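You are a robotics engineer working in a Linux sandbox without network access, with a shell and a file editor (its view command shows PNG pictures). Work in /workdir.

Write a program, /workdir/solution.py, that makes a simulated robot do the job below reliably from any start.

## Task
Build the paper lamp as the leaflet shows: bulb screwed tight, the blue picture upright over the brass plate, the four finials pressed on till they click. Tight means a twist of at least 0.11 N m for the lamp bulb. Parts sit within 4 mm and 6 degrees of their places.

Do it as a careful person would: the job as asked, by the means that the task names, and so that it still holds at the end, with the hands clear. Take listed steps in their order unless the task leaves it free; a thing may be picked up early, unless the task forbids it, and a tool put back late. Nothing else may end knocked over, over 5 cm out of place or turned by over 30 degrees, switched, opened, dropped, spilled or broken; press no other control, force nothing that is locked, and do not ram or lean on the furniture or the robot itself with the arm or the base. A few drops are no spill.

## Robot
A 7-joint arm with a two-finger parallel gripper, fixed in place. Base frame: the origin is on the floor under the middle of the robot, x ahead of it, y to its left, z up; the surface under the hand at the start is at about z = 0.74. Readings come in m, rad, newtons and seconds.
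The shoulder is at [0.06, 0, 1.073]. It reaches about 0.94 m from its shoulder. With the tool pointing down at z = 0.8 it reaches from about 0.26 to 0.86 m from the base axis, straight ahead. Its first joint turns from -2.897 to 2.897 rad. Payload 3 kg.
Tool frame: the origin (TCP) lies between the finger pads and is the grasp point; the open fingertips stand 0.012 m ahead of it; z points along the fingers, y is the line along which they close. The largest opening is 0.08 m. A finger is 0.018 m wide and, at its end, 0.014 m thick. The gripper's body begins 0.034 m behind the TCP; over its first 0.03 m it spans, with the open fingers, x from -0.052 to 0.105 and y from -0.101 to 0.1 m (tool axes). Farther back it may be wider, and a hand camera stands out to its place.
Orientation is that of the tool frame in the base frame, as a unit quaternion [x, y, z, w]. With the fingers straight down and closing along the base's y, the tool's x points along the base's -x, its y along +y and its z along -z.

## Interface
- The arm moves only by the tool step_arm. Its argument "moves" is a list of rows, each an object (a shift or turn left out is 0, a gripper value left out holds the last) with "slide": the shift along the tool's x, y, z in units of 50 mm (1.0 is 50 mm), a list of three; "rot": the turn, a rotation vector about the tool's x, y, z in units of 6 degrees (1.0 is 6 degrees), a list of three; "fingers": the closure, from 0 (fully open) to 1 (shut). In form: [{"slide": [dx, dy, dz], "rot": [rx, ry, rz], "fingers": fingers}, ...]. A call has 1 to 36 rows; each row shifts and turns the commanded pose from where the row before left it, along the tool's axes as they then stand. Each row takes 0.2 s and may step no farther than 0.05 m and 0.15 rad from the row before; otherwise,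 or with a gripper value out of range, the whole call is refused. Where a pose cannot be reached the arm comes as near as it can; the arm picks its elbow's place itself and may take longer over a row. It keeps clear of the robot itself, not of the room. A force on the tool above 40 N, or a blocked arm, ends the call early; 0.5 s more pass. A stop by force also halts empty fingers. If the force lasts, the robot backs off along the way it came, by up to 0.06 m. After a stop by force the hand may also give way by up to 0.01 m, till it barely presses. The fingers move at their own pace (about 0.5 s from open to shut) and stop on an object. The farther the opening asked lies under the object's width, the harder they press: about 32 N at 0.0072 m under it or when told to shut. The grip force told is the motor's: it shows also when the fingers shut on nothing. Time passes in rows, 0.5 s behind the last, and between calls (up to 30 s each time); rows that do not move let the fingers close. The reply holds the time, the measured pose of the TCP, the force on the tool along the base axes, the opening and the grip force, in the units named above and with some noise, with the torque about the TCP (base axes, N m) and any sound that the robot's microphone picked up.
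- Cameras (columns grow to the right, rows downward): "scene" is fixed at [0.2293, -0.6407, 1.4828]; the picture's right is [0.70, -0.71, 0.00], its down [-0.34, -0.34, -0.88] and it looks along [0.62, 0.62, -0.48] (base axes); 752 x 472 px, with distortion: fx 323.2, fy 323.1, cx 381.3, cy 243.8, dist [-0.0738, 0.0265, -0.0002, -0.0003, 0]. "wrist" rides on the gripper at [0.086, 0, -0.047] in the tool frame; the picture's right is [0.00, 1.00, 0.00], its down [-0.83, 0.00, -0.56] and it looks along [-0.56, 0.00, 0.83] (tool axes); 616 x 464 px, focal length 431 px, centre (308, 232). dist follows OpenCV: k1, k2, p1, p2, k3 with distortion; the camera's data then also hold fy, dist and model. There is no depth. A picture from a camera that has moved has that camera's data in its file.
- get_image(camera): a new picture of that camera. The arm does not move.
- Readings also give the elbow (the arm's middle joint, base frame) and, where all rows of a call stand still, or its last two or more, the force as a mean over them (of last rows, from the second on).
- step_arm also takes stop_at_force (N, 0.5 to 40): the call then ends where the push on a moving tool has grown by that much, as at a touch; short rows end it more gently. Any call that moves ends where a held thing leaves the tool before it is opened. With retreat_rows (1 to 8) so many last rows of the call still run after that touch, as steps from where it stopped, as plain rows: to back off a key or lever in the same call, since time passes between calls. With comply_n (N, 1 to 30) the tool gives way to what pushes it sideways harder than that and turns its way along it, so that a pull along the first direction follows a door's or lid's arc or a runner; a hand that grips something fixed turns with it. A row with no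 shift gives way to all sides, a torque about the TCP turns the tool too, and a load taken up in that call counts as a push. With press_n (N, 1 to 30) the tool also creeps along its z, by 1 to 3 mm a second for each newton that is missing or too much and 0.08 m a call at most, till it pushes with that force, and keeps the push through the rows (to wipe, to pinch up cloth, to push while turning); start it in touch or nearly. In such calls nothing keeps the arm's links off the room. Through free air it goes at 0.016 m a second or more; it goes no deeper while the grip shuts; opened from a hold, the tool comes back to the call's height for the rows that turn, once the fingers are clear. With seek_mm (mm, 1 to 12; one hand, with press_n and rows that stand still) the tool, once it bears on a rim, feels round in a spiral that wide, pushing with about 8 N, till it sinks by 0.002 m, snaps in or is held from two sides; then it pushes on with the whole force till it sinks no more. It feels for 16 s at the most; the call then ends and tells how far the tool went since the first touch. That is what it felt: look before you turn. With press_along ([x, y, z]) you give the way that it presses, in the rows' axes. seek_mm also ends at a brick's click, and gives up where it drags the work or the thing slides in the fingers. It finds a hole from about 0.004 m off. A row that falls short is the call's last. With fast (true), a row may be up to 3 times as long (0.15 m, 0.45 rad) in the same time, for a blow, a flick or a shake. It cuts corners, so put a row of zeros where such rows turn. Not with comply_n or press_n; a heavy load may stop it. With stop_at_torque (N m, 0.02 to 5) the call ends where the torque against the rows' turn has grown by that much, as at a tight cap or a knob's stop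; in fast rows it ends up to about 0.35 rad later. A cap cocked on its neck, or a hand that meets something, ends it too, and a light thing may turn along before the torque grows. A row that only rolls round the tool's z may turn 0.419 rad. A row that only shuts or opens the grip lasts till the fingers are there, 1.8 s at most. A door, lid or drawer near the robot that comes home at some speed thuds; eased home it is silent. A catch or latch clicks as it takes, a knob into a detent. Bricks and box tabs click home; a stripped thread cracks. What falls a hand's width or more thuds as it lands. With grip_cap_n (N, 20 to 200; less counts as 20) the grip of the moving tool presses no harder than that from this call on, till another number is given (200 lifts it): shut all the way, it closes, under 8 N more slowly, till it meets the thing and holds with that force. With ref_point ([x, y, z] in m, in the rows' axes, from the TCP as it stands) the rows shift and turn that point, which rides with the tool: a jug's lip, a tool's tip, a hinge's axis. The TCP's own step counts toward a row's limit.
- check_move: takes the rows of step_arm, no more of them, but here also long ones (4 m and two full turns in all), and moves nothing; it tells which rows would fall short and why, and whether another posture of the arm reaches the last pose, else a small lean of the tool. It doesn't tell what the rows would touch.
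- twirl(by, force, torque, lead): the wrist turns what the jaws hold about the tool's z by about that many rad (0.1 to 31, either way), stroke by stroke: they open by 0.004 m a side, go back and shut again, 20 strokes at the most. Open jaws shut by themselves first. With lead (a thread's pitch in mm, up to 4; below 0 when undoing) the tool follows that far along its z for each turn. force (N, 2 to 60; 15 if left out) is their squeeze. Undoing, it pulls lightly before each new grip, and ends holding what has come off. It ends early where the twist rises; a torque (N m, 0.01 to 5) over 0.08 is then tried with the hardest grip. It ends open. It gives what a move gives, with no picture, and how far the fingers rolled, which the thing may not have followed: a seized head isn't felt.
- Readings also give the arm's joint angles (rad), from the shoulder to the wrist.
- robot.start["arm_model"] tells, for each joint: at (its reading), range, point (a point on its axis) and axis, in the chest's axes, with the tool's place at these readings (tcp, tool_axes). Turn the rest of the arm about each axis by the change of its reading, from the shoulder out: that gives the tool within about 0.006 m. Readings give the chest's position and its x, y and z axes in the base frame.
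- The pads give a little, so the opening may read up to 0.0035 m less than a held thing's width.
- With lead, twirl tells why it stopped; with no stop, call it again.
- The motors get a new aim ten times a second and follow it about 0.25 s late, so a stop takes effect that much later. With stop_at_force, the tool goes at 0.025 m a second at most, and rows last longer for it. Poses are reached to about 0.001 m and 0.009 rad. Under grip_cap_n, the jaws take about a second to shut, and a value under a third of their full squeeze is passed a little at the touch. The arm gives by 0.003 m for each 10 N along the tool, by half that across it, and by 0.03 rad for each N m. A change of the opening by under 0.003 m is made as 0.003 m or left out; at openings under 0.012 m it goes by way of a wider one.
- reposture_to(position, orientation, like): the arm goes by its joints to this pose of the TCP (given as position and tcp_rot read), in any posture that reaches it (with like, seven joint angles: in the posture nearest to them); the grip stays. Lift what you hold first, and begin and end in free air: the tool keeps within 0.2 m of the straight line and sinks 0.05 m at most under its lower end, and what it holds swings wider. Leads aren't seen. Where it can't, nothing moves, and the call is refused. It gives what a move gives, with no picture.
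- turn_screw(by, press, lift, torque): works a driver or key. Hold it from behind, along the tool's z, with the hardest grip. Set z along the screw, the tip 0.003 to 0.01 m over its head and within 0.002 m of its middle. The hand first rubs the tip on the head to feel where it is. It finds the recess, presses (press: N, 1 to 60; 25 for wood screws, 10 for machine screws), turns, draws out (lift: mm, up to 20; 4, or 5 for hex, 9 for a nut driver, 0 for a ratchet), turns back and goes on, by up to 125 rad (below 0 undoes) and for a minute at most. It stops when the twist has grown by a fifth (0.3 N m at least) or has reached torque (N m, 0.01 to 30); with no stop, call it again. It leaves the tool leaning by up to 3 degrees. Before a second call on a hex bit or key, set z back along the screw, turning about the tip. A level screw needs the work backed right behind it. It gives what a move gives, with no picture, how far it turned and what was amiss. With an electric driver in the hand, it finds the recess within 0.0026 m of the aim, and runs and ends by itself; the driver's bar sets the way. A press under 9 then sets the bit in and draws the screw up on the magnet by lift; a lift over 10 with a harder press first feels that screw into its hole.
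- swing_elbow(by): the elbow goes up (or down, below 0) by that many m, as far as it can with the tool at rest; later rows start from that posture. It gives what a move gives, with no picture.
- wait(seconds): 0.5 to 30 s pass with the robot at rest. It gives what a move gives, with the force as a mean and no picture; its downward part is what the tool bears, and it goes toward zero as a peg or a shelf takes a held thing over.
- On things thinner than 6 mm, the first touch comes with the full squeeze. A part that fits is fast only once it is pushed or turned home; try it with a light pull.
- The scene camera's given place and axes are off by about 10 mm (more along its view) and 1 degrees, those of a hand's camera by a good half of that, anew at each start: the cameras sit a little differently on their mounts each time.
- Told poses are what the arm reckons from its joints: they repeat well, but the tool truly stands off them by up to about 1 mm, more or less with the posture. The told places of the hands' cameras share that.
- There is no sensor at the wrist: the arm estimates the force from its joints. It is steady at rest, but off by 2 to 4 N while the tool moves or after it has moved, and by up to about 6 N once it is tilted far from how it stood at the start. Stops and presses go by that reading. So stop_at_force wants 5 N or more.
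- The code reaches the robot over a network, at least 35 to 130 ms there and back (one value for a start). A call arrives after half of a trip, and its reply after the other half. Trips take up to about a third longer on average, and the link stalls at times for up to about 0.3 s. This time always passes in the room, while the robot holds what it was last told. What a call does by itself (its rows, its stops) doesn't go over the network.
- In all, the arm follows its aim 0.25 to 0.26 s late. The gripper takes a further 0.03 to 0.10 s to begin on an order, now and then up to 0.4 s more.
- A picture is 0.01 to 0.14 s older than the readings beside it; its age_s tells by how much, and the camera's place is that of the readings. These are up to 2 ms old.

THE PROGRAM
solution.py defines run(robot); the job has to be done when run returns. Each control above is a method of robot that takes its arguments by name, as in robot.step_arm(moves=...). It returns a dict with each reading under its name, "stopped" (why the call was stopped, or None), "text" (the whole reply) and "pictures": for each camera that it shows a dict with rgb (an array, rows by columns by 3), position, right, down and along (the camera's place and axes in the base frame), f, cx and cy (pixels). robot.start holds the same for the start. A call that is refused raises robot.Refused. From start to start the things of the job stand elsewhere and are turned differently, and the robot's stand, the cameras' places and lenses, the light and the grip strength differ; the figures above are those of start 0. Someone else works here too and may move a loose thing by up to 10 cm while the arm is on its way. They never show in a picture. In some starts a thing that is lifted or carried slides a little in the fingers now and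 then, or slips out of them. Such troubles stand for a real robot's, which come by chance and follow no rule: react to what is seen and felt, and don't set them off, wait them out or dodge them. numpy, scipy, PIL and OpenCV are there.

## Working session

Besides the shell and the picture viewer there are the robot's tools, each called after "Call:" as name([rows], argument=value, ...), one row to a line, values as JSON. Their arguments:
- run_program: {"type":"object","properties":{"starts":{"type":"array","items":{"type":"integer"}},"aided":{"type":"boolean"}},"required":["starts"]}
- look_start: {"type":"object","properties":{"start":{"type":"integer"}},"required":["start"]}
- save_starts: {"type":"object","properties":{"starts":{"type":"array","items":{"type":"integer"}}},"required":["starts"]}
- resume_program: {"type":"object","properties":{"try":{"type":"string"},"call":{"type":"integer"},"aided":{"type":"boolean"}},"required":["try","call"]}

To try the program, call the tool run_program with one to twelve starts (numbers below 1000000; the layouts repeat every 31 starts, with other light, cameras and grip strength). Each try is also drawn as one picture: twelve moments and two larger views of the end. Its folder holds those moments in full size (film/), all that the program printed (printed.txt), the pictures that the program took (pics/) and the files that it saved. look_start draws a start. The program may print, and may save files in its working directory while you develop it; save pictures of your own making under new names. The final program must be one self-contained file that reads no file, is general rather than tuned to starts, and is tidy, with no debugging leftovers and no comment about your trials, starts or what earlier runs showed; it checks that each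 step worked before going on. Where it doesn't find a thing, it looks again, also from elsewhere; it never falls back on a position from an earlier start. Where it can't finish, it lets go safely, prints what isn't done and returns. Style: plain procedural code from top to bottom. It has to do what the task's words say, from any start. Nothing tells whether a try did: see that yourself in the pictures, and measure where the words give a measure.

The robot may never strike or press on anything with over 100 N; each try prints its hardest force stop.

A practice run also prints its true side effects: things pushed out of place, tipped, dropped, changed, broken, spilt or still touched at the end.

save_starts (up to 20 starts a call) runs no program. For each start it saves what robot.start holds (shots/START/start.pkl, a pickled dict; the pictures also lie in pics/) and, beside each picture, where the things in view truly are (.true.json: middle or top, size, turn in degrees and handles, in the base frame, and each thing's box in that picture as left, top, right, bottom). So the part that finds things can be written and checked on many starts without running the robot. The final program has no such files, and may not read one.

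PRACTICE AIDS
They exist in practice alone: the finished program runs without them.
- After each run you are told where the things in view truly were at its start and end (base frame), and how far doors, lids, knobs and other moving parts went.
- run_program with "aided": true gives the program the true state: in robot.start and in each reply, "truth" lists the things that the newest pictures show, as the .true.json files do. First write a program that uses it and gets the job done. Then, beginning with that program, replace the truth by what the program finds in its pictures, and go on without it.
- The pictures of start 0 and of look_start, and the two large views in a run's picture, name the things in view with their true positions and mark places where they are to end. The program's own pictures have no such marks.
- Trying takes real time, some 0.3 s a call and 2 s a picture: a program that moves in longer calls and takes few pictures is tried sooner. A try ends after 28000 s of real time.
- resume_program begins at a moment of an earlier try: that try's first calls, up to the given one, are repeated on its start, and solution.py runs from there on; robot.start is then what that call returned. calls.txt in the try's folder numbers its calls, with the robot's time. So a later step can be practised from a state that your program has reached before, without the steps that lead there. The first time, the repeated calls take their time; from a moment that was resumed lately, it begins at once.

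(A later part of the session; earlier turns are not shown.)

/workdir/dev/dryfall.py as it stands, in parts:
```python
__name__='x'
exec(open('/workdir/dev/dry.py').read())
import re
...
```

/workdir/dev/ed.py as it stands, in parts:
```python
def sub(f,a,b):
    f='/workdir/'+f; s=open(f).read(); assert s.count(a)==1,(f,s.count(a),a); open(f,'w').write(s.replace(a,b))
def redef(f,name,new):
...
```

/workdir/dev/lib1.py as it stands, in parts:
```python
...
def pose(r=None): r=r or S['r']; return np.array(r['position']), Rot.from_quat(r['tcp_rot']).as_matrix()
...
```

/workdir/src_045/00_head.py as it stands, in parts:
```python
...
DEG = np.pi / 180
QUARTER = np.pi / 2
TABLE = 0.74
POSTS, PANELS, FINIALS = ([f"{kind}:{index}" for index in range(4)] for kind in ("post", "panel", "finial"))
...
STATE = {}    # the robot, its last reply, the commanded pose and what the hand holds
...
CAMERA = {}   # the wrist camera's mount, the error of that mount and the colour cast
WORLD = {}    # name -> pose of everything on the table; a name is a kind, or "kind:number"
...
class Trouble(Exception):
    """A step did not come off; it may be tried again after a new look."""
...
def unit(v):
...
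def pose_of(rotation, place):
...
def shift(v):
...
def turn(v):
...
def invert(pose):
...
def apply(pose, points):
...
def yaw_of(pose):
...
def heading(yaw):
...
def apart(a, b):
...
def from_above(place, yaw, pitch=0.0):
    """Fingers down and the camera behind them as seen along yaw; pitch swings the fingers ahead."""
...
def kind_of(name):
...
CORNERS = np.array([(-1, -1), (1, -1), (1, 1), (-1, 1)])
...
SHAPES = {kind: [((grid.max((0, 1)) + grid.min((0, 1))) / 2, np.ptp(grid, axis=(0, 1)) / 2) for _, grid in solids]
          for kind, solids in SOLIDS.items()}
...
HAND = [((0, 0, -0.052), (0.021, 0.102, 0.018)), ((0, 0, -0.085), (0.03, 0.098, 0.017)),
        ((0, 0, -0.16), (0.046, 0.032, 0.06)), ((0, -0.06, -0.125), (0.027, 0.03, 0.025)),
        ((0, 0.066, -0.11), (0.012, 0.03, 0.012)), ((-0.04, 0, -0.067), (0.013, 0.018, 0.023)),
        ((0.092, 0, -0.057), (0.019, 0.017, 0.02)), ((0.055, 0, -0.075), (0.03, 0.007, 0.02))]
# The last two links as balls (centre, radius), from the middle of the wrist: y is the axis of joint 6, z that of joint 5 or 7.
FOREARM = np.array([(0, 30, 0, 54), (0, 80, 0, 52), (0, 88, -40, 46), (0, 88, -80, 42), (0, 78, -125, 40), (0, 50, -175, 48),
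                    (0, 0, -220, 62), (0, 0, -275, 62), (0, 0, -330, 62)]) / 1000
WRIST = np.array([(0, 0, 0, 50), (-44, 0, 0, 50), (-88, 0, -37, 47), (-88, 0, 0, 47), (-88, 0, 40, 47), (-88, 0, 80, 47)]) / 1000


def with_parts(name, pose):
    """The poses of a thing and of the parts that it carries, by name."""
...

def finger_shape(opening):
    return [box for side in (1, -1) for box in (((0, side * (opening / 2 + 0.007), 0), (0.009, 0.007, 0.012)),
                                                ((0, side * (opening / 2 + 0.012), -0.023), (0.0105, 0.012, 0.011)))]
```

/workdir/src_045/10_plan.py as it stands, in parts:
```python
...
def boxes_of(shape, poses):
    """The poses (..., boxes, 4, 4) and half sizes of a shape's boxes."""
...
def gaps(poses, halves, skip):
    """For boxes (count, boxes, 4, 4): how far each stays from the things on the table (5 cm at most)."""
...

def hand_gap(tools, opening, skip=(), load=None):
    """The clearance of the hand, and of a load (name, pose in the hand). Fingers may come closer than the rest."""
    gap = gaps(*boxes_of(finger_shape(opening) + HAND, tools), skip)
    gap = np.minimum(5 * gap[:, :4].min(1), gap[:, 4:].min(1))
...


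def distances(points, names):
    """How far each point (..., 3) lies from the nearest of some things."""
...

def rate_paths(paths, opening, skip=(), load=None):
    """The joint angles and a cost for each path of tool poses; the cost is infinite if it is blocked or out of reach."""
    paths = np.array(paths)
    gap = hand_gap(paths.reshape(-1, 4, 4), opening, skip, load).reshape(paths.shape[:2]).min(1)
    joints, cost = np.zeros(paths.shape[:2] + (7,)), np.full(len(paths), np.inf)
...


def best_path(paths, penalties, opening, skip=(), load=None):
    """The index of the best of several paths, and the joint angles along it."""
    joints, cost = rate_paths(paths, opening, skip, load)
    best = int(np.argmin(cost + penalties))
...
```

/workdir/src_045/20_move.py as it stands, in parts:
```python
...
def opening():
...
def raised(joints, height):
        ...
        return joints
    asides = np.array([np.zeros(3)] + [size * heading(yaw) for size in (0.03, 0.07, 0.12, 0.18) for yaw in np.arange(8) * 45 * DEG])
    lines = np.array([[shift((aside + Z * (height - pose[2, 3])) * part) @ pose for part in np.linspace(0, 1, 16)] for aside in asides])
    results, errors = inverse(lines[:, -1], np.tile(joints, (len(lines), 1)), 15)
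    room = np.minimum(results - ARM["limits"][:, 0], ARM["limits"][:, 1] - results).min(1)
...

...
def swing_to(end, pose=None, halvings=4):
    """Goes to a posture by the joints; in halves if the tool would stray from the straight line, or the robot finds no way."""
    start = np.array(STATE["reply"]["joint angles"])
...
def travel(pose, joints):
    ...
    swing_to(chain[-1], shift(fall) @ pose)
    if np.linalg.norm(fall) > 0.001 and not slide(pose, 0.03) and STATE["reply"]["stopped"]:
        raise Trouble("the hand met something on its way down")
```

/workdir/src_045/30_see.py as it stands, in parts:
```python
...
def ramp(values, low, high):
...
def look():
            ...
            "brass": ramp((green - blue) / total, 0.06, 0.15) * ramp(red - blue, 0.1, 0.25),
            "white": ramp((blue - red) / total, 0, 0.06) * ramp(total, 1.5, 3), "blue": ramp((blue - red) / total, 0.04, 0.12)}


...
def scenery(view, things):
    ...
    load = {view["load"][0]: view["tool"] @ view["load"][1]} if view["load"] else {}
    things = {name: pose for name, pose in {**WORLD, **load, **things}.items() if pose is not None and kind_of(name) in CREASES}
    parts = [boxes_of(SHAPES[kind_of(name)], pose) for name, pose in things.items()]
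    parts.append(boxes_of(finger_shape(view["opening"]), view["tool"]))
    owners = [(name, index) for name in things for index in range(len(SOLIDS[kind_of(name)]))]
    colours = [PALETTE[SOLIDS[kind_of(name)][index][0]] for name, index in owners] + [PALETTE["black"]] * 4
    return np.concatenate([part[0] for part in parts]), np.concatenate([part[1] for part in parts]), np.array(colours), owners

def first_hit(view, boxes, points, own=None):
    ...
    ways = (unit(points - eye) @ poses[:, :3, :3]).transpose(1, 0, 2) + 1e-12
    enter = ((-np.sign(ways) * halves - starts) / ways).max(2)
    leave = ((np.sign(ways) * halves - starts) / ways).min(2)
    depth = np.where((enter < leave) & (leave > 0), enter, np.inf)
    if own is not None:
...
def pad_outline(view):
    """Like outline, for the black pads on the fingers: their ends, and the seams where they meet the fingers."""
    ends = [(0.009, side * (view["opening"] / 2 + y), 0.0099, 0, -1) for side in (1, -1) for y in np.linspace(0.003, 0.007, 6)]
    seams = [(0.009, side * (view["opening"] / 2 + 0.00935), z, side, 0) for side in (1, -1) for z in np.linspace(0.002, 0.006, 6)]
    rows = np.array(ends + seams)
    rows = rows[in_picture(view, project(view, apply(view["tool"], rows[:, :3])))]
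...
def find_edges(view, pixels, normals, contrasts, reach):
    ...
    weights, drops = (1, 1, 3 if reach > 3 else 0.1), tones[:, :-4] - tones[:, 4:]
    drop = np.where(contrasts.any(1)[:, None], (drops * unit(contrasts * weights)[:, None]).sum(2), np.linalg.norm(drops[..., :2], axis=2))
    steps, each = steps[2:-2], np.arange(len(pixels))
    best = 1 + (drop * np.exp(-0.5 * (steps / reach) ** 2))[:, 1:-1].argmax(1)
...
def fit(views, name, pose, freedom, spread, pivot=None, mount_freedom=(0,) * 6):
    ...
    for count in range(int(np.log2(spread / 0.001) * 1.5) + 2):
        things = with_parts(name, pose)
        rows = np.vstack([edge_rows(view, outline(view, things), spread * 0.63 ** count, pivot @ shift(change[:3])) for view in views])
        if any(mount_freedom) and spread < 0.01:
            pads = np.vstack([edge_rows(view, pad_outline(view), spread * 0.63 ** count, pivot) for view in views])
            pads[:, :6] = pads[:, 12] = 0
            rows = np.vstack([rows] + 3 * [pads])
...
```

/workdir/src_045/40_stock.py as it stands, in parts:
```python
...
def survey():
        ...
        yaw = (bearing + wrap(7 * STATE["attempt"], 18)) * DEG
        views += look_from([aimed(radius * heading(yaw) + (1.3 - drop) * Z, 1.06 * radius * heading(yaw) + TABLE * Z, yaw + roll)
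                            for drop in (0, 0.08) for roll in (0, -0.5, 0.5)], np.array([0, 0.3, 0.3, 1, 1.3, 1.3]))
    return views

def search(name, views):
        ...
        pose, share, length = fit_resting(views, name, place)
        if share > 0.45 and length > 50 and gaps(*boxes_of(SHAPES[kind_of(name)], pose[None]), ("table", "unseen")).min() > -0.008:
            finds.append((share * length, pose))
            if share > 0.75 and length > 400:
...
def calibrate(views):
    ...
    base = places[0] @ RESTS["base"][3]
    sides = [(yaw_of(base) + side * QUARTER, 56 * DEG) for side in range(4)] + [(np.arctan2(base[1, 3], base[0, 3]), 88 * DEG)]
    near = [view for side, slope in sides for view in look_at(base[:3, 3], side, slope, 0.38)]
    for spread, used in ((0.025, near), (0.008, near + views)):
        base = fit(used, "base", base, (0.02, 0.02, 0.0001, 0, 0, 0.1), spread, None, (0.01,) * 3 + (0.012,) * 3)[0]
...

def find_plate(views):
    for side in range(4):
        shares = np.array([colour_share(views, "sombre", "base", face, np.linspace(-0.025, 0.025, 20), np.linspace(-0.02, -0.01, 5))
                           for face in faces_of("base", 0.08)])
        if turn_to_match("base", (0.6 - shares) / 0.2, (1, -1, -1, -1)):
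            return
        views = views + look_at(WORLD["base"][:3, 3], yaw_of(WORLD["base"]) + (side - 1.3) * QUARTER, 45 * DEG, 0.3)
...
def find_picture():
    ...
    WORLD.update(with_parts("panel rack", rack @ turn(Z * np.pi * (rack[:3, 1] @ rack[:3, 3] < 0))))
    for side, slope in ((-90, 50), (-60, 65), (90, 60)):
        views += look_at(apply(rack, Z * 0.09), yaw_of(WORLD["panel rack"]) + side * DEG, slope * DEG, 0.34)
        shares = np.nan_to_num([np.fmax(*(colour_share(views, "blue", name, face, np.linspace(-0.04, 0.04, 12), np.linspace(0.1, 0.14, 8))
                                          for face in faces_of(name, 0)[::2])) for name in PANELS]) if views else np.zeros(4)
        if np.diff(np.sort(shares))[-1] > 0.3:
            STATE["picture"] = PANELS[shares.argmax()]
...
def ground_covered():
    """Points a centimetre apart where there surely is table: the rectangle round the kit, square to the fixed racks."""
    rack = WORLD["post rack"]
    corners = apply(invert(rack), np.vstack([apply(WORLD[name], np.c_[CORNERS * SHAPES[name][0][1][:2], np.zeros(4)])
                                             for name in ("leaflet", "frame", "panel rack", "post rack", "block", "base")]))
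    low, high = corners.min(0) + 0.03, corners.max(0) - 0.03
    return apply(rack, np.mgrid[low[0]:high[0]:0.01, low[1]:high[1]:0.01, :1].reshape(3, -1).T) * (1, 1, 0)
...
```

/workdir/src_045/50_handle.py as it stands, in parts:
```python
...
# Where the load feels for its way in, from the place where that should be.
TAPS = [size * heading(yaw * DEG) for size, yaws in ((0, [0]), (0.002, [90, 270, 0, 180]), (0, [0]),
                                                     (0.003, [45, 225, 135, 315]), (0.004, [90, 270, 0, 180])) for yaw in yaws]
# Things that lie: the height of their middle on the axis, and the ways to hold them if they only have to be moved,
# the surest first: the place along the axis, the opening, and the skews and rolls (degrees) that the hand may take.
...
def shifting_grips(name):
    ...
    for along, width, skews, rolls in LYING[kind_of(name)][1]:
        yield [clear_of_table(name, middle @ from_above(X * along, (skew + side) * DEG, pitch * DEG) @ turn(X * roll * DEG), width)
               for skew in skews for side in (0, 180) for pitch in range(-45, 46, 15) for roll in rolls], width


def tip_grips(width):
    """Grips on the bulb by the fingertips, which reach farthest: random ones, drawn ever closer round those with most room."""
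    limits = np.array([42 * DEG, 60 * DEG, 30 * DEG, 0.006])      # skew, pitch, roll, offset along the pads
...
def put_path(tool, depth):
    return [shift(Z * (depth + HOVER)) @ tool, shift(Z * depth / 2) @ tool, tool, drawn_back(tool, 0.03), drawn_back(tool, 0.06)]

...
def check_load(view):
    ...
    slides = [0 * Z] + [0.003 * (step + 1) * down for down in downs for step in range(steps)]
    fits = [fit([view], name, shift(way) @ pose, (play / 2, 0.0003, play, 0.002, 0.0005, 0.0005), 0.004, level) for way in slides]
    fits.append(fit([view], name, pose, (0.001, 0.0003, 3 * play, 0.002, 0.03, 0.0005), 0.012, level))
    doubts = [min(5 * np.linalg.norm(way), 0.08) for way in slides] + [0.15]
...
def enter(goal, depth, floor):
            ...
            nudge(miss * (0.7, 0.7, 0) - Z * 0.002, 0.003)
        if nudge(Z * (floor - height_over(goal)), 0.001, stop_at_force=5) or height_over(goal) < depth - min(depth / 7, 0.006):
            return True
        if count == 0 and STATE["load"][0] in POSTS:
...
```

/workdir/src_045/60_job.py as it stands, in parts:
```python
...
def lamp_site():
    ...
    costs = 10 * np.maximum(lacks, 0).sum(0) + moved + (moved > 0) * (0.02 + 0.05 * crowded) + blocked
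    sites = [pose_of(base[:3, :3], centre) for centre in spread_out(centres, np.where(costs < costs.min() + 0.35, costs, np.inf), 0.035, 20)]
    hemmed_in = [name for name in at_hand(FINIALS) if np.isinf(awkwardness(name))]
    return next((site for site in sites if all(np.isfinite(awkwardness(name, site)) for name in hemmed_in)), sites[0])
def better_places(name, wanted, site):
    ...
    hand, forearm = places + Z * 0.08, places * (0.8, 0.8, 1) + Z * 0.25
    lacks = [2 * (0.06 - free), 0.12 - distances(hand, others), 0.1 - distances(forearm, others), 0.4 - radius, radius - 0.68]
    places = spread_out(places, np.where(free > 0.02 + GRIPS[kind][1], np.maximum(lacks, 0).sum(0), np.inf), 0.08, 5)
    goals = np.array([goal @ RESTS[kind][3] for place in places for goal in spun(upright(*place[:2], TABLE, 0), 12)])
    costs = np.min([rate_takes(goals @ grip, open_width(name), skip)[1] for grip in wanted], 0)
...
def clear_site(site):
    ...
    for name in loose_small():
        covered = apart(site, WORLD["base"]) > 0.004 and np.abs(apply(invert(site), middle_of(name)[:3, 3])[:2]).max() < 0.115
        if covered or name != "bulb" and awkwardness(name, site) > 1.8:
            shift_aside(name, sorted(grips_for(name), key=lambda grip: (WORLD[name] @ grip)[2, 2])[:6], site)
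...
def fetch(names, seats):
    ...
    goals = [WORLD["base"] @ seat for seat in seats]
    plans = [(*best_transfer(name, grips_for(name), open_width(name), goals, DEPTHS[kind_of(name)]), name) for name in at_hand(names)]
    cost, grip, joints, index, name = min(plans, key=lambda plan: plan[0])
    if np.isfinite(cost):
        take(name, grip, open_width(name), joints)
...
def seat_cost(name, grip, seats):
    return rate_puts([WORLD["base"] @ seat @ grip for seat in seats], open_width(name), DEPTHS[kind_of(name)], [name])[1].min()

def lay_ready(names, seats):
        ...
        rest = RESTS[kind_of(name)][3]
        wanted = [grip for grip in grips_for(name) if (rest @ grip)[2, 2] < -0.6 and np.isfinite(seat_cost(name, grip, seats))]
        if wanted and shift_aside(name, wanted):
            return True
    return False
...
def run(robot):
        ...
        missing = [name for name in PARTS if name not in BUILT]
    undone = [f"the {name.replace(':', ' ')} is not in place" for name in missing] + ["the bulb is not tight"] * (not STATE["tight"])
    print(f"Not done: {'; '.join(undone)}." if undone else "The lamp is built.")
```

```bash
cd /workdir; python3 - <<'E'
import sys; sys.path.insert(0,'/workdir/dev')
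from ed import *
H,P,M,S,K,D,J=['src/'+n for n in('00_head.py','10_plan.py','20_move.py','30_see.py','40_stock.py','50_handle.py','60_job.py')]
def anyf(a,b):
    hits=[f for f in (H,P,M,S,K,D,J) if a in open('/workdir/'+f).read()]
    assert len(hits)==1,(hits,a); sub(hits[0],a,b)
anyf('''# The last two links as balls (centre, radius), from the middle of the wrist: y is the axis of joint 6, z that of joint 5 or 7.
FOREARM = np.array([(0, 30, 0, 54), (0, 80, 0, 52), (0, 88, -40, 46), (0, 88, -80, 42), (0, 78, -125, 40), (0, 50, -175, 48),
                    (0, 0, -220, 62), (0, 0, -275, 62), (0, 0, -330, 62)]) / 1000
WRIST = np.array([(0, 0, 0, 50), (-44, 0, 0, 50), (-88, 0, -37, 47), (-88, 0, 0, 47), (-88, 0, 40, 47), (-88, 0, 80, 47)]) / 1000
''','''# The last two links as balls (centre, radius), from the middle of the wrist:
# y is the axis of joint 6, z that of joint 5 or 7.
FOREARM = np.array([(0, 30, 0, 54), (0, 80, 0, 52), (0, 88, -40, 46), (0, 88, -80, 42), (0, 78, -125, 40),
                    (0, 50, -175, 48), (0, 0, -220, 62), (0, 0, -275, 62), (0, 0, -330, 62)]) / 1000
WRIST = np.array([(0, 0, 0, 50), (-44, 0, 0, 50), (-88, 0, -37, 47), (-88, 0, 0, 47), (-88, 0, 40, 47),
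                  (-88, 0, 80, 47)]) / 1000
''')
anyf('''def finger_shape(opening):
    return [box for side in (1, -1) for box in (((0, side * (opening / 2 + 0.007), 0), (0.009, 0.007, 0.012)),
                                                ((0, side * (opening / 2 + 0.012), -0.023), (0.0105, 0.012, 0.011)))]''',
'''def finger_shape(width):
    return [box for side in (1, -1) for box in (((0, side * (width / 2 + 0.007), 0), (0.009, 0.007, 0.012)),
                                                ((0, side * (width / 2 + 0.012), -0.023), (0.0105, 0.012, 0.011)))]''')
anyf('def hand_gap(tools, opening,','def hand_gap(tools, width,')
anyf('finger_shape(opening) + HAND','finger_shape(width) + HAND')
anyf('def rate_paths(paths, opening,','def rate_paths(paths, width,')
anyf('hand_gap(paths.reshape(-1, 4, 4), opening, skip','hand_gap(paths.reshape(-1, 4, 4), width, skip')
anyf('def best_path(paths, penalties, opening,','def best_path(paths, penalties, width,')
anyf('rate_paths(paths, opening, skip, load)','rate_paths(paths, width, skip, load)')
anyf('''    enter = ((-np.sign(ways) * halves - starts) / ways).max(2)
    leave = ((np.sign(ways) * halves - starts) / ways).min(2)
    depth = np.where((enter < leave) & (leave > 0), enter, np.inf)''','''    front = ((-np.sign(ways) * halves - starts) / ways).max(2)
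    back = ((np.sign(ways) * halves - starts) / ways).min(2)
    depth = np.where((front < back) & (back > 0), front, np.inf)''')
anyf('''    asides = np.array([np.zeros(3)] + [size * heading(yaw) for size in (0.03, 0.07, 0.12, 0.18) for yaw in np.arange(8) * 45 * DEG])
    lines = np.array([[shift((aside + Z * (height - pose[2, 3])) * part) @ pose for part in np.linspace(0, 1, 16)] for aside in asides])
''','''    yaws, rise = np.arange(8) * 45 * DEG, Z * (height - pose[2, 3])
    asides = np.array([np.zeros(3)] + [size * heading(yaw) for size in (0.03, 0.07, 0.12, 0.18) for yaw in yaws])
    lines = np.array([[shift((aside + rise) * part) @ pose for part in np.linspace(0, 1, 16)] for aside in asides])
''')
anyf('''"""Goes to a posture by the joints; in halves if the tool would stray from the straight line, or the robot finds no way."""''',
'''"""Goes to a posture by the joints; in halves if the tool would stray far, or if the robot finds no way."""''')
anyf('''            "white": ramp((blue - red) / total, 0, 0.06) * ramp(total, 1.5, 3), "blue": ramp((blue - red) / total, 0.04, 0.12)}''',
'''            "white": ramp((blue - red) / total, 0, 0.06) * ramp(total, 1.5, 3),
            "blue": ramp((blue - red) / total, 0.04, 0.12)}''')
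anyf('''    things = {name: pose for name, pose in {**WORLD, **load, **things}.items() if pose is not None and kind_of(name) in CREASES}
''','''    things = {name: pose for name, pose in {**WORLD, **load, **things}.items()
              if pose is not None and kind_of(name) in CREASES}
''')
anyf('''    return np.concatenate([part[0] for part in parts]), np.concatenate([part[1] for part in parts]), np.array(colours), owners''',
'''    poses, halves = map(np.concatenate, zip(*parts))
    return poses, halves, np.array(colours), owners''')
anyf('''    ends = [(0.009, side * (view["opening"] / 2 + y), 0.0099, 0, -1) for side in (1, -1) for y in np.linspace(0.003, 0.007, 6)]
    seams = [(0.009, side * (view["opening"] / 2 + 0.00935), z, side, 0) for side in (1, -1) for z in np.linspace(0.002, 0.006, 6)]
''','''    half = view["opening"] / 2
    ends = [(0.009, side * (half + y), 0.0099, 0, -1) for side in (1, -1) for y in np.linspace(0.003, 0.007, 6)]
    seams = [(0.009, side * (half + 0.00935), z, side, 0) for side in (1, -1) for z in np.linspace(0.002, 0.006, 6)]
''')
anyf('''    drop = np.where(contrasts.any(1)[:, None], (drops * unit(contrasts * weights)[:, None]).sum(2), np.linalg.norm(drops[..., :2], axis=2))
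''','''    as_expected = (drops * unit(contrasts * weights)[:, None]).sum(2)
    drop = np.where(contrasts.any(1)[:, None], as_expected, np.linalg.norm(drops[..., :2], axis=2))
''')
anyf('''        things = with_parts(name, pose)
        rows = np.vstack([edge_rows(view, outline(view, things), spread * 0.63 ** count, pivot @ shift(change[:3])) for view in views])
        if any(mount_freedom) and spread < 0.01:
            pads = np.vstack([edge_rows(view, pad_outline(view), spread * 0.63 ** count, pivot) for view in views])
''','''        things, within = with_parts(name, pose), spread * 0.63 ** count
        rows = np.vstack([edge_rows(view, outline(view, things), within, pivot @ shift(change[:3])) for view in views])
        if any(mount_freedom) and spread < 0.01:
            pads = np.vstack([edge_rows(view, pad_outline(view), within, pivot) for view in views])
''')
anyf('''        views += look_from([aimed(radius * heading(yaw) + (1.3 - drop) * Z, 1.06 * radius * heading(yaw) + TABLE * Z, yaw + roll)
                            for drop in (0, 0.08) for roll in (0, -0.5, 0.5)], np.array([0, 0.3, 0.3, 1, 1.3, 1.3]))
''','''        target = 1.06 * radius * heading(yaw) + TABLE * Z
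        tools = [aimed(radius * heading(yaw) + (1.3 - drop) * Z, target, yaw + roll)
                 for drop in (0, 0.08) for roll in (0, -0.5, 0.5)]
        views += look_from(tools, np.array([0, 0.3, 0.3, 1, 1.3, 1.3]))
''')
anyf('''        if share > 0.45 and length > 50 and gaps(*boxes_of(SHAPES[kind_of(name)], pose[None]), ("table", "unseen")).min() > -0.008:
''','''        room = gaps(*boxes_of(SHAPES[kind_of(name)], pose[None]), ("table", "unseen")).min()
        if share > 0.45 and length > 50 and room > -0.008:
''')
anyf('''    sides = [(yaw_of(base) + side * QUARTER, 56 * DEG) for side in range(4)] + [(np.arctan2(base[1, 3], base[0, 3]), 88 * DEG)]
''','''    sides = [(yaw_of(base) + side * QUARTER, 56 * DEG) for side in range(4)]
    sides.append((np.arctan2(base[1, 3], base[0, 3]), 88 * DEG))
''')
anyf('''def find_plate(views):
    for side in range(4):
        shares = np.array([colour_share(views, "sombre", "base", face, np.linspace(-0.025, 0.025, 20), np.linspace(-0.02, -0.01, 5))
                           for face in faces_of("base", 0.08)])
''','''def find_plate(views):
    """Turns the base so that its brass plate is on the one side that is not dark."""
    patch = np.linspace(-0.025, 0.025, 20), np.linspace(-0.02, -0.01, 5)
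    for side in range(4):
        shares = np.array([colour_share(views, "sombre", "base", face, *patch) for face in faces_of("base", 0.08)])
''')
anyf('''    for side, slope in ((-90, 50), (-60, 65), (90, 60)):
        views += look_at(apply(rack, Z * 0.09), yaw_of(WORLD["panel rack"]) + side * DEG, slope * DEG, 0.34)
        shares = np.nan_to_num([np.fmax(*(colour_share(views, "blue", name, face, np.linspace(-0.04, 0.04, 12), np.linspace(0.1, 0.14, 8))
                                          for face in faces_of(name, 0)[::2])) for name in PANELS]) if views else np.zeros(4)
''','''    patch = np.linspace(-0.04, 0.04, 12), np.linspace(0.1, 0.14, 8)
    for side, slope in ((-90, 50), (-60, 65), (90, 60)):
        views += look_at(apply(rack, Z * 0.09), yaw_of(WORLD["panel rack"]) + side * DEG, slope * DEG, 0.34)
        if not views:
            continue
        shares = np.array([np.nan_to_num([colour_share(views, "blue", name, face, *patch)
                                          for face in faces_of(name, 0)[::2]]).max() for name in PANELS])
''')
anyf('''TAPS = [size * heading(yaw * DEG) for size, yaws in ((0, [0]), (0.002, [90, 270, 0, 180]), (0, [0]),
                                                     (0.003, [45, 225, 135, 315]), (0.004, [90, 270, 0, 180])) for yaw in yaws]
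''','''RINGS = ((0, [0]), (0.002, [90, 270, 0, 180]), (0, [0]), (0.003, [45, 225, 135, 315]), (0.004, [90, 270, 0, 180]))
TAPS = [size * heading(yaw * DEG) for size, yaws in RINGS for yaw in yaws]
''')
anyf('''        yield [clear_of_table(name, middle @ from_above(X * along, (skew + side) * DEG, pitch * DEG) @ turn(X * roll * DEG), width)
               for skew in skews for side in (0, 180) for pitch in range(-45, 46, 15) for roll in rolls], width
''','''        grips = [middle @ from_above(X * along, (skew + side) * DEG, pitch * DEG) @ turn(X * roll * DEG)
                 for skew in skews for side in (0, 180) for pitch in range(-45, 46, 15) for roll in rolls]
        yield [clear_of_table(name, grip, width) for grip in grips], width
''')
anyf('''"""Grips on the bulb by the fingertips, which reach farthest: random ones, drawn ever closer round those with most room."""''',
'''"""Grips on the bulb by the fingertips, which reach farthest: random ones, drawn ever closer round the roomiest."""''')
anyf('''    return [shift(Z * (depth + HOVER)) @ tool, shift(Z * depth / 2) @ tool, tool, drawn_back(tool, 0.03), drawn_back(tool, 0.06)]''',
'''    down = [shift(Z * height) @ tool for height in (depth + HOVER, depth / 2, 0)]
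    return down + [drawn_back(tool, 0.03), drawn_back(tool, 0.06)]''')
anyf('''    fits = [fit([view], name, shift(way) @ pose, (play / 2, 0.0003, play, 0.002, 0.0005, 0.0005), 0.004, level) for way in slides]
''','''    freedom = play / 2, 0.0003, play, 0.002, 0.0005, 0.0005
    fits = [fit([view], name, shift(way) @ pose, freedom, 0.004, level) for way in slides]
''')
anyf('''        if nudge(Z * (floor - height_over(goal)), 0.001, stop_at_force=5) or height_over(goal) < depth - min(depth / 7, 0.006):
''','''        unstopped = nudge(Z * (floor - height_over(goal)), 0.001, stop_at_force=5)
        if unstopped or height_over(goal) < depth - min(depth / 7, 0.006):
''')
anyf('''    sites = [pose_of(base[:3, :3], centre) for centre in spread_out(centres, np.where(costs < costs.min() + 0.35, costs, np.inf), 0.035, 20)]
''','''    costs[costs >= costs.min() + 0.35] = np.inf
    sites = [pose_of(base[:3, :3], centre) for centre in spread_out(centres, costs, 0.035, 20)]
''')
anyf('''    lacks = [2 * (0.06 - free), 0.12 - distances(hand, others), 0.1 - distances(forearm, others), 0.4 - radius, radius - 0.68]
''','''    lacks = [2 * (0.06 - free), 0.12 - distances(hand, others), 0.1 - distances(forearm, others),
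             0.4 - radius, radius - 0.68]
''')
anyf('''        covered = apart(site, WORLD["base"]) > 0.004 and np.abs(apply(invert(site), middle_of(name)[:3, 3])[:2]).max() < 0.115
''','''        offset = apply(invert(site), middle_of(name)[:3, 3])[:2]
        covered = apart(site, WORLD["base"]) > 0.004 and np.abs(offset).max() < 0.115
''')
anyf('''    plans = [(*best_transfer(name, grips_for(name), open_width(name), goals, DEPTHS[kind_of(name)]), name) for name in at_hand(names)]
''','''    plans = [(*best_transfer(name, grips_for(name), open_width(name), goals, DEPTHS[kind_of(name)]), name)
             for name in at_hand(names)]
''')
anyf('''    return rate_puts([WORLD["base"] @ seat @ grip for seat in seats], open_width(name), DEPTHS[kind_of(name)], [name])[1].min()''',
'''    tools = [WORLD["base"] @ seat @ grip for seat in seats]
    return rate_puts(tools, open_width(name), DEPTHS[kind_of(name)], [name])[1].min()''')
anyf('''        wanted = [grip for grip in grips_for(name) if (rest @ grip)[2, 2] < -0.6 and np.isfinite(seat_cost(name, grip, seats))]
''','''        wanted = [grip for grip in grips_for(name)
                  if (rest @ grip)[2, 2] < -0.6 and np.isfinite(seat_cost(name, grip, seats))]
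''')
anyf('''    undone = [f"the {name.replace(':', ' ')} is not in place" for name in missing] + ["the bulb is not tight"] * (not STATE["tight"])
''','''    undone = [f"the {name.replace(':', ' ')} is not in place" for name in missing]
    if not STATE["tight"]:
        undone.append("the bulb is not tight")
''')
E
awk 'length>120 {print FILENAME":"FNR": "length": "$0}' src/*.py
```

```text
src/10_plan.py:17: 121:         moved[:, :3, :3] = moved[:, :3, :3] @ (np.eye(3) + np.sin(angle) * cross + (1 - np.cos(angle)) * (cross @ cross))
src/10_plan.py:60: 121:     cost = 0.1 * np.abs(along[:, 0, [2, 4]]).sum(1) + 0.3 * np.ptp(along, axis=1).max(1) + 2 * np.maximum(0.45 - room, 0)
src/10_plan.py:68: 123:     return poses[..., None, :, :] @ np.array([shift(centre) for centre, _ in shape]), np.array([half for _, half in shape])
src/10_plan.py:117: 121:     """The joint angles and a cost for each path of tool poses; the cost is infinite if it is blocked or out of reach."""
src/30_see.py:22: 122:     return {"told": camera_pose(picture), "focal": picture["f"], "centre": np.array([picture["cx"], picture["cy"]]) - 0.5,
src/30_see.py:116: 124:     """The outline of some things where it should show: points, outward normals in the picture, contrasts, pixel lengths."""
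src/30_see.py:183: 121:     return np.c_[pull, np.cross(apply(invert(pivot), points), pull), -seen, -np.cross(local, seen), np.ones(len(points)),
src/30_see.py:230: 123:     "bulb": ("white", (0.016, 0.016), 0.019, shift(Z * 0.019) @ turn(Y * 75 * DEG) @ shift(-Z * 0.047), range(0, 360, 30)),
src/40_stock.py:26: 122:     return look_from(tools, np.array([abs(yaw - side) + 2 * (up - slope) + 0.6 * abs(roll) for yaw, up, roll in choices]))
src/40_stock.py:42: 123:     """Looks for a thing on the table in the views, and more closely where they leave doubt. Tells whether it was found."""
src/40_stock.py:170: 124:                                              for name in ("leaflet", "frame", "panel rack", "post rack", "block", "base")]))
src/40_stock.py:231: 123:     """Looks at the lamp from side after side till some parts have shown in their seats. Returns those that are missing."""
src/50_handle.py:29: 125:     "post": (0.08, [(along / 1000, 0.036, [0], (0, 10, -10, 20, -20)) for along in (0, -20, 20, -35, 35, -50, 50, -70, 70)]),
src/50_handle.py:60: 124:     grips = [from_above(Z * height, spin * DEG, pitch) @ ahead for spin in spins for pitch, height in zip(pitches, heights)]
src/50_handle.py:125: 124:     """The best way to bring a thing to one of some goals: its cost, the grip, the joints before it and the goal's index."""
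src/50_handle.py:231: 124:     """Taps round the rim of a seat till the load goes in, down to floor over its goal at the most. Tells whether it did."""
src/50_handle.py:250: 123:     """Lowers the load till it bears on something, a little more firmly if that is too early. Returns how high it stays."""
src/60_job.py:71: 123:     """Draws the bulb over the table by the fingertips, the hand turning about its globe, to where a sure grip has room."""
src/60_job.py:100: 125:     """Lays a thing where the hand can take it by a wanted grip, now or beside the lamp at a site. Tells whether it could."""
src/60_job.py:145: 122:     """Takes the handiest of some parts for the handiest of some seats, and returns that seat; None if there is no way."""
src/60_job.py:213: 121:     """A finial lies, so the hand comes to its peg from the side; where it cannot, it changes its grip on another peg."""
src/60_job.py:216: 123:         if count == 0 and STATE["attempt"] in (2, 4) and not parked:      # trouble that comes back may pass with a new lie
```

```bash
cd /workdir; python3 - <<'E'
import sys; sys.path.insert(0,'/workdir/dev')
from ed import *
F=['src/'+n for n in('00_head.py','10_plan.py','20_move.py','30_see.py','40_stock.py','50_handle.py','60_job.py')]
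def anyf(a,b):
    hits=[f for f in F if a in open('/workdir/'+f).read()]
    assert len(hits)==1,(hits,a); sub(hits[0],a,b)
anyf('''        moved[:, :3, :3] = moved[:, :3, :3] @ (np.eye(3) + np.sin(angle) * cross + (1 - np.cos(angle)) * (cross @ cross))
''','''        rotation = np.eye(3) + np.sin(angle) * cross + (1 - np.cos(angle)) * (cross @ cross)
        moved[:, :3, :3] = moved[:, :3, :3] @ rotation
''')
anyf('''    cost = 0.1 * np.abs(along[:, 0, [2, 4]]).sum(1) + 0.3 * np.ptp(along, axis=1).max(1) + 2 * np.maximum(0.45 - room, 0)
''','''    twisted, travelled = np.abs(along[:, 0, [2, 4]]).sum(1), np.ptp(along, axis=1).max(1)
    cost = 0.1 * twisted + 0.3 * travelled + 2 * np.maximum(0.45 - room, 0)
''')
anyf('''    return poses[..., None, :, :] @ np.array([shift(centre) for centre, _ in shape]), np.array([half for _, half in shape])''',
'''    centres, halves = zip(*shape)
    return poses[..., None, :, :] @ np.array([shift(centre) for centre in centres]), np.array(halves)''')
anyf('''"""The joint angles and a cost for each path of tool poses; the cost is infinite if it is blocked or out of reach."""''',
'''"""The joint angles and a cost for each path of tool poses; infinite if it is blocked or out of reach."""''')
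anyf('''    return {"told": camera_pose(picture), "focal": picture["f"], "centre": np.array([picture["cx"], picture["cy"]]) - 0.5,
            "tool": camera_pose(picture) @ invert(CAMERA["mount"]), "opening": opening(), "load": STATE["load"],
''','''    told = camera_pose(picture)
    return {"told": told, "focal": picture["f"], "centre": np.array([picture["cx"], picture["cy"]]) - 0.5,
            "tool": told @ invert(CAMERA["mount"]), "opening": opening(), "load": STATE["load"],
''')
anyf('''"""The outline of some things where it should show: points, outward normals in the picture, contrasts, pixel lengths."""''',
'''"""The outline of some things where it should show: points, normals in the picture, contrasts, pixel lengths."""''')
anyf('''    return np.c_[pull, np.cross(apply(invert(pivot), points), pull), -seen, -np.cross(local, seen), np.ones(len(points)),
                 offsets, sure, lengths / grain[:, 0], np.full(len(points), reach)]''',
'''    return np.c_[pull, np.cross(apply(invert(pivot), points), pull), -seen, -np.cross(local, seen),
                 np.ones(len(points)), offsets, sure, lengths / grain[:, 0], np.full(len(points), reach)]''')
anyf('''    "bulb": ("white", (0.016, 0.016), 0.019, shift(Z * 0.019) @ turn(Y * 75 * DEG) @ shift(-Z * 0.047), range(0, 360, 30)),
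''','''    "bulb": ("white", (0.016, 0.016), 0.019, shift(Z * 0.019) @ turn(Y * 75 * DEG) @ shift(-Z * 0.047),
             range(0, 360, 30)),
''')
anyf('''    return look_from(tools, np.array([abs(yaw - side) + 2 * (up - slope) + 0.6 * abs(roll) for yaw, up, roll in choices]))''',
'''    penalties = [abs(yaw - side) + 2 * (up - slope) + 0.6 * abs(roll) for yaw, up, roll in choices]
    return look_from(tools, np.array(penalties))''')
anyf('''"""Looks for a thing on the table in the views, and more closely where they leave doubt. Tells whether it was found."""''',
'''"""Looks for a thing on the table in the views, and closer where they leave doubt. Tells whether it was found."""''')
anyf('''    rack = WORLD["post rack"]
    corners = apply(invert(rack), np.vstack([apply(WORLD[name], np.c_[CORNERS * SHAPES[name][0][1][:2], np.zeros(4)])
                                             for name in ("leaflet", "frame", "panel rack", "post rack", "block", "base")]))
''','''    rack, names = WORLD["post rack"], ("leaflet", "frame", "panel rack", "post rack", "block", "base")
    corners = apply(invert(rack), np.vstack([apply(WORLD[name], np.c_[CORNERS * SHAPES[name][0][1][:2], np.zeros(4)])
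                                             for name in names]))
''')
anyf('''"""Looks at the lamp from side after side till some parts have shown in their seats. Returns those that are missing."""''',
'''"""Looks at the lamp from side after side till some parts have shown in their seats. Returns the missing ones."""''')
anyf('''    "post": (0.08, [(along / 1000, 0.036, [0], (0, 10, -10, 20, -20)) for along in (0, -20, 20, -35, 35, -50, 50, -70, 70)]),
''','''    "post": (0.08, [(along / 1000, 0.036, [0], (0, 10, -10, 20, -20))
                    for along in (0, -20, 20, -35, 35, -50, 50, -70, 70)]),
''')
anyf('''    grips = [from_above(Z * height, spin * DEG, pitch) @ ahead for spin in spins for pitch, height in zip(pitches, heights)]
''','''    grips = [from_above(Z * height, spin * DEG, pitch) @ ahead
             for spin in spins for pitch, height in zip(pitches, heights)]
''')
anyf('''"""The best way to bring a thing to one of some goals: its cost, the grip, the joints before it and the goal's index."""''',
'''"""The best way to bring a thing to one of some goals: the cost, the grip, the joints before it, which goal."""''')
anyf('''"""Taps round the rim of a seat till the load goes in, down to floor over its goal at the most. Tells whether it did."""''',
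'''"""Taps round a seat till the load goes in, down to floor over its goal at the most. Tells whether it did."""''')
anyf('''"""Lowers the load till it bears on something, a little more firmly if that is too early. Returns how high it stays."""''',
'''"""Lowers the load till it bears on something, more firmly if that is too early. Returns how high it stays."""''')
anyf('''"""Draws the bulb over the table by the fingertips, the hand turning about its globe, to where a sure grip has room."""''',
'''"""Draws the bulb over the table by the fingertips, turning about its globe, to where a sure grip has room."""''')
anyf('''"""Lays a thing where the hand can take it by a wanted grip, now or beside the lamp at a site. Tells whether it could."""''',
'''"""Lays a thing where a wanted grip can take it, now or beside the lamp at a site. Tells whether it could."""''')
anyf('''"""Takes the handiest of some parts for the handiest of some seats, and returns that seat; None if there is no way."""''',
'''"""Takes the handiest of some parts for the handiest of some seats. Returns the seat; None if there is no way."""''')
anyf('''"""A finial lies, so the hand comes to its peg from the side; where it cannot, it changes its grip on another peg."""''',
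'''"""A finial lies, so the hand comes to its peg from the side; where it cannot, it regrips on another peg."""''')
anyf('''not parked:      # trouble that comes back may pass with a new lie''','''not parked:      # lasting trouble may pass with a new lie''')
anyf('''    if np.linalg.norm(fall) > 0.001 and not slide(pose, 0.03) and STATE["reply"]["stopped"]:
        raise Trouble("the hand met something on its way down")
''','''    if np.linalg.norm(fall) > 0.001 and not slide(pose, 0.03) and STATE["reply"]["stopped"]:
        raise Trouble("the hand met something on its way down")
''')
E
awk 'length>120 {print FILENAME":"FNR": "length": "$0}' src/*.py
cat src/*.py > /tmp/final.py; grep -n -B3 -A2 '^# -----' /tmp/final.py | cat -A | cut -c1-90 | head -120
```

```text
34-    """The arm cannot get to a pose without meeting something."""$
35-$
36-$
37:# ---------------------------------------------------------------- poses$
38-$
39-def unit(v):$
--$
95-    return name.split(":")[0]$
96-$
97-$
98:# ---------------------------------------------------------------- the kit$
99-$
100-def solid(colour, profile, sides=32, stretch=(1, 1), at=(0, 0)):$
--$
168-                                                ((0, side * (width / 2 + 0.012), -0.02
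169-$
170-$
171:# ---------------------------------------------------------------- reach and clearance
172-$
173-def load_arm(start):$
--$
308-    return best, joints[best]$
309-$
310-$
311:# ---------------------------------------------------------------- moving$
312-$
313-def call(control, **arguments):$
--$
456-    swing_to(chain[-1], shift(fall) @ pose)$
457-    if np.linalg.norm(fall) > 0.001 and not slide(pose, 0.03) and STATE["reply"]["stop
458-        raise Trouble("the hand met something on its way down")$
459:# ---------------------------------------------------------------- pictures$
460-$
461-# What each material looks like beside the table: (brightness, warmth, likeness to mah
--$
551-    return np.ma.array(sample(image, pixels), mask=~seen)$
552-$
553-$
554:# ---------------------------------------------------------------- fitting a thing's o
555-$
556-def creases(solids):$
--$
673-    return pose, found / max(lengths.sum(), 1), found$
674-$
675-$
676:# ---------------------------------------------------------------- searching the table
677-$
678-# How each thing rests on the table: the colour and the half sizes of its plan, the he
--$
740-    spread, freedom = 0.005 + 0.08 * max(half), PROPPED if name in POSTS else ON_TABLE
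741-    return max((fit(views, name, place @ turn(Z * angle * DEG) @ rest, freedom, spread
742-                for angle in turns), key=lambda result: result[2])$
743:# ---------------------------------------------------------------- looking round$
744-$
745-def aimed(eye, target, yaw):$
--$
983-    return [name for name in names if name in missing]$
984-$
985-$
986:# ---------------------------------------------------------------- taking and putting$
987-$
988-# How each kind is held: the height of the grip on its axis, its width there, the room
--$
1364-        raise Trouble(f"the {kind} is not fast in its seat")$
1365-$
1366-$
1367:# ---------------------------------------------------------------- making room$
1368-$
1369-def spread_out(places, costs, spacing, count):$
--$
1496-        clear_site(WORLD["base"])$
1497-$
1498-$
1499:# ---------------------------------------------------------------- building$
1500-$
1501-def at_hand(names):$
```

```bash
cd /workdir; printf '\n\n' >> src/20_move.py; printf '\n\n' >> src/30_see.py; cat src/*.py > solution.py; python3 -m py_compile solution.py && echo compiled; grep -n -B3 '^# -----' solution.py | grep -v '^[0-9]*-$' | cut -c1-100 | head -50; (time python3 dev/dry.py 2 5 9 > /tmp/dry_after.txt) 2>&1 | grep real; cat /tmp/dry_after.txt; md5sum solution.py; wc solution.py
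```

```text
compiled
34-    """The arm cannot get to a pose without meeting something."""
37:# ---------------------------------------------------------------- poses
--
95-    return name.split(":")[0]
98:# ---------------------------------------------------------------- the kit
--
168-                                                ((0, side * (width / 2 + 0.012), -0.023), (0.010
171:# ---------------------------------------------------------------- reach and clearance
--
308-    return best, joints[best]
311:# ---------------------------------------------------------------- moving
--
458-        raise Trouble("the hand met something on its way down")
461:# ---------------------------------------------------------------- pictures
--
553-    return np.ma.array(sample(image, pixels), mask=~seen)
556:# ---------------------------------------------------------------- fitting a thing's outline
--
675-    return pose, found / max(lengths.sum(), 1), found
678:# ---------------------------------------------------------------- searching the table
--
744-                for angle in turns), key=lambda result: result[2])
747:# ---------------------------------------------------------------- looking round
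--
987-    return [name for name in names if name in missing]
990:# ---------------------------------------------------------------- taking and putting
--
1368-        raise Trouble(f"the {kind} is not fast in its seat")
1371:# ---------------------------------------------------------------- making room
--
1500-        clear_site(WORLD["base"])
1503:# ---------------------------------------------------------------- building
real	1m40.630s
2 ok 28s fi0/0 ->140 fi1w50/0 ->448 bub/0 fi1/15 fi0/0 fi3/0 fi2w50/0 ->501 fi2/0
5 ok 32s fi0w50/0 ->183 fi1/0 ->432 bub/0 ->71 bub/0 fi1/0 park fi1/15 fi3/0 fi0/0 fi2/0
9 ok 41s fi1/0 ->385 bub/15 ->74 bub/0 fi1/15 fi2/0 fi0/30 ->307 fi0/0 fi3/15 ->102 fi3/0
1b98b0334316d0e637c6ed8d20e38209  solution.py
 1699 10948 82441 solution.py
```

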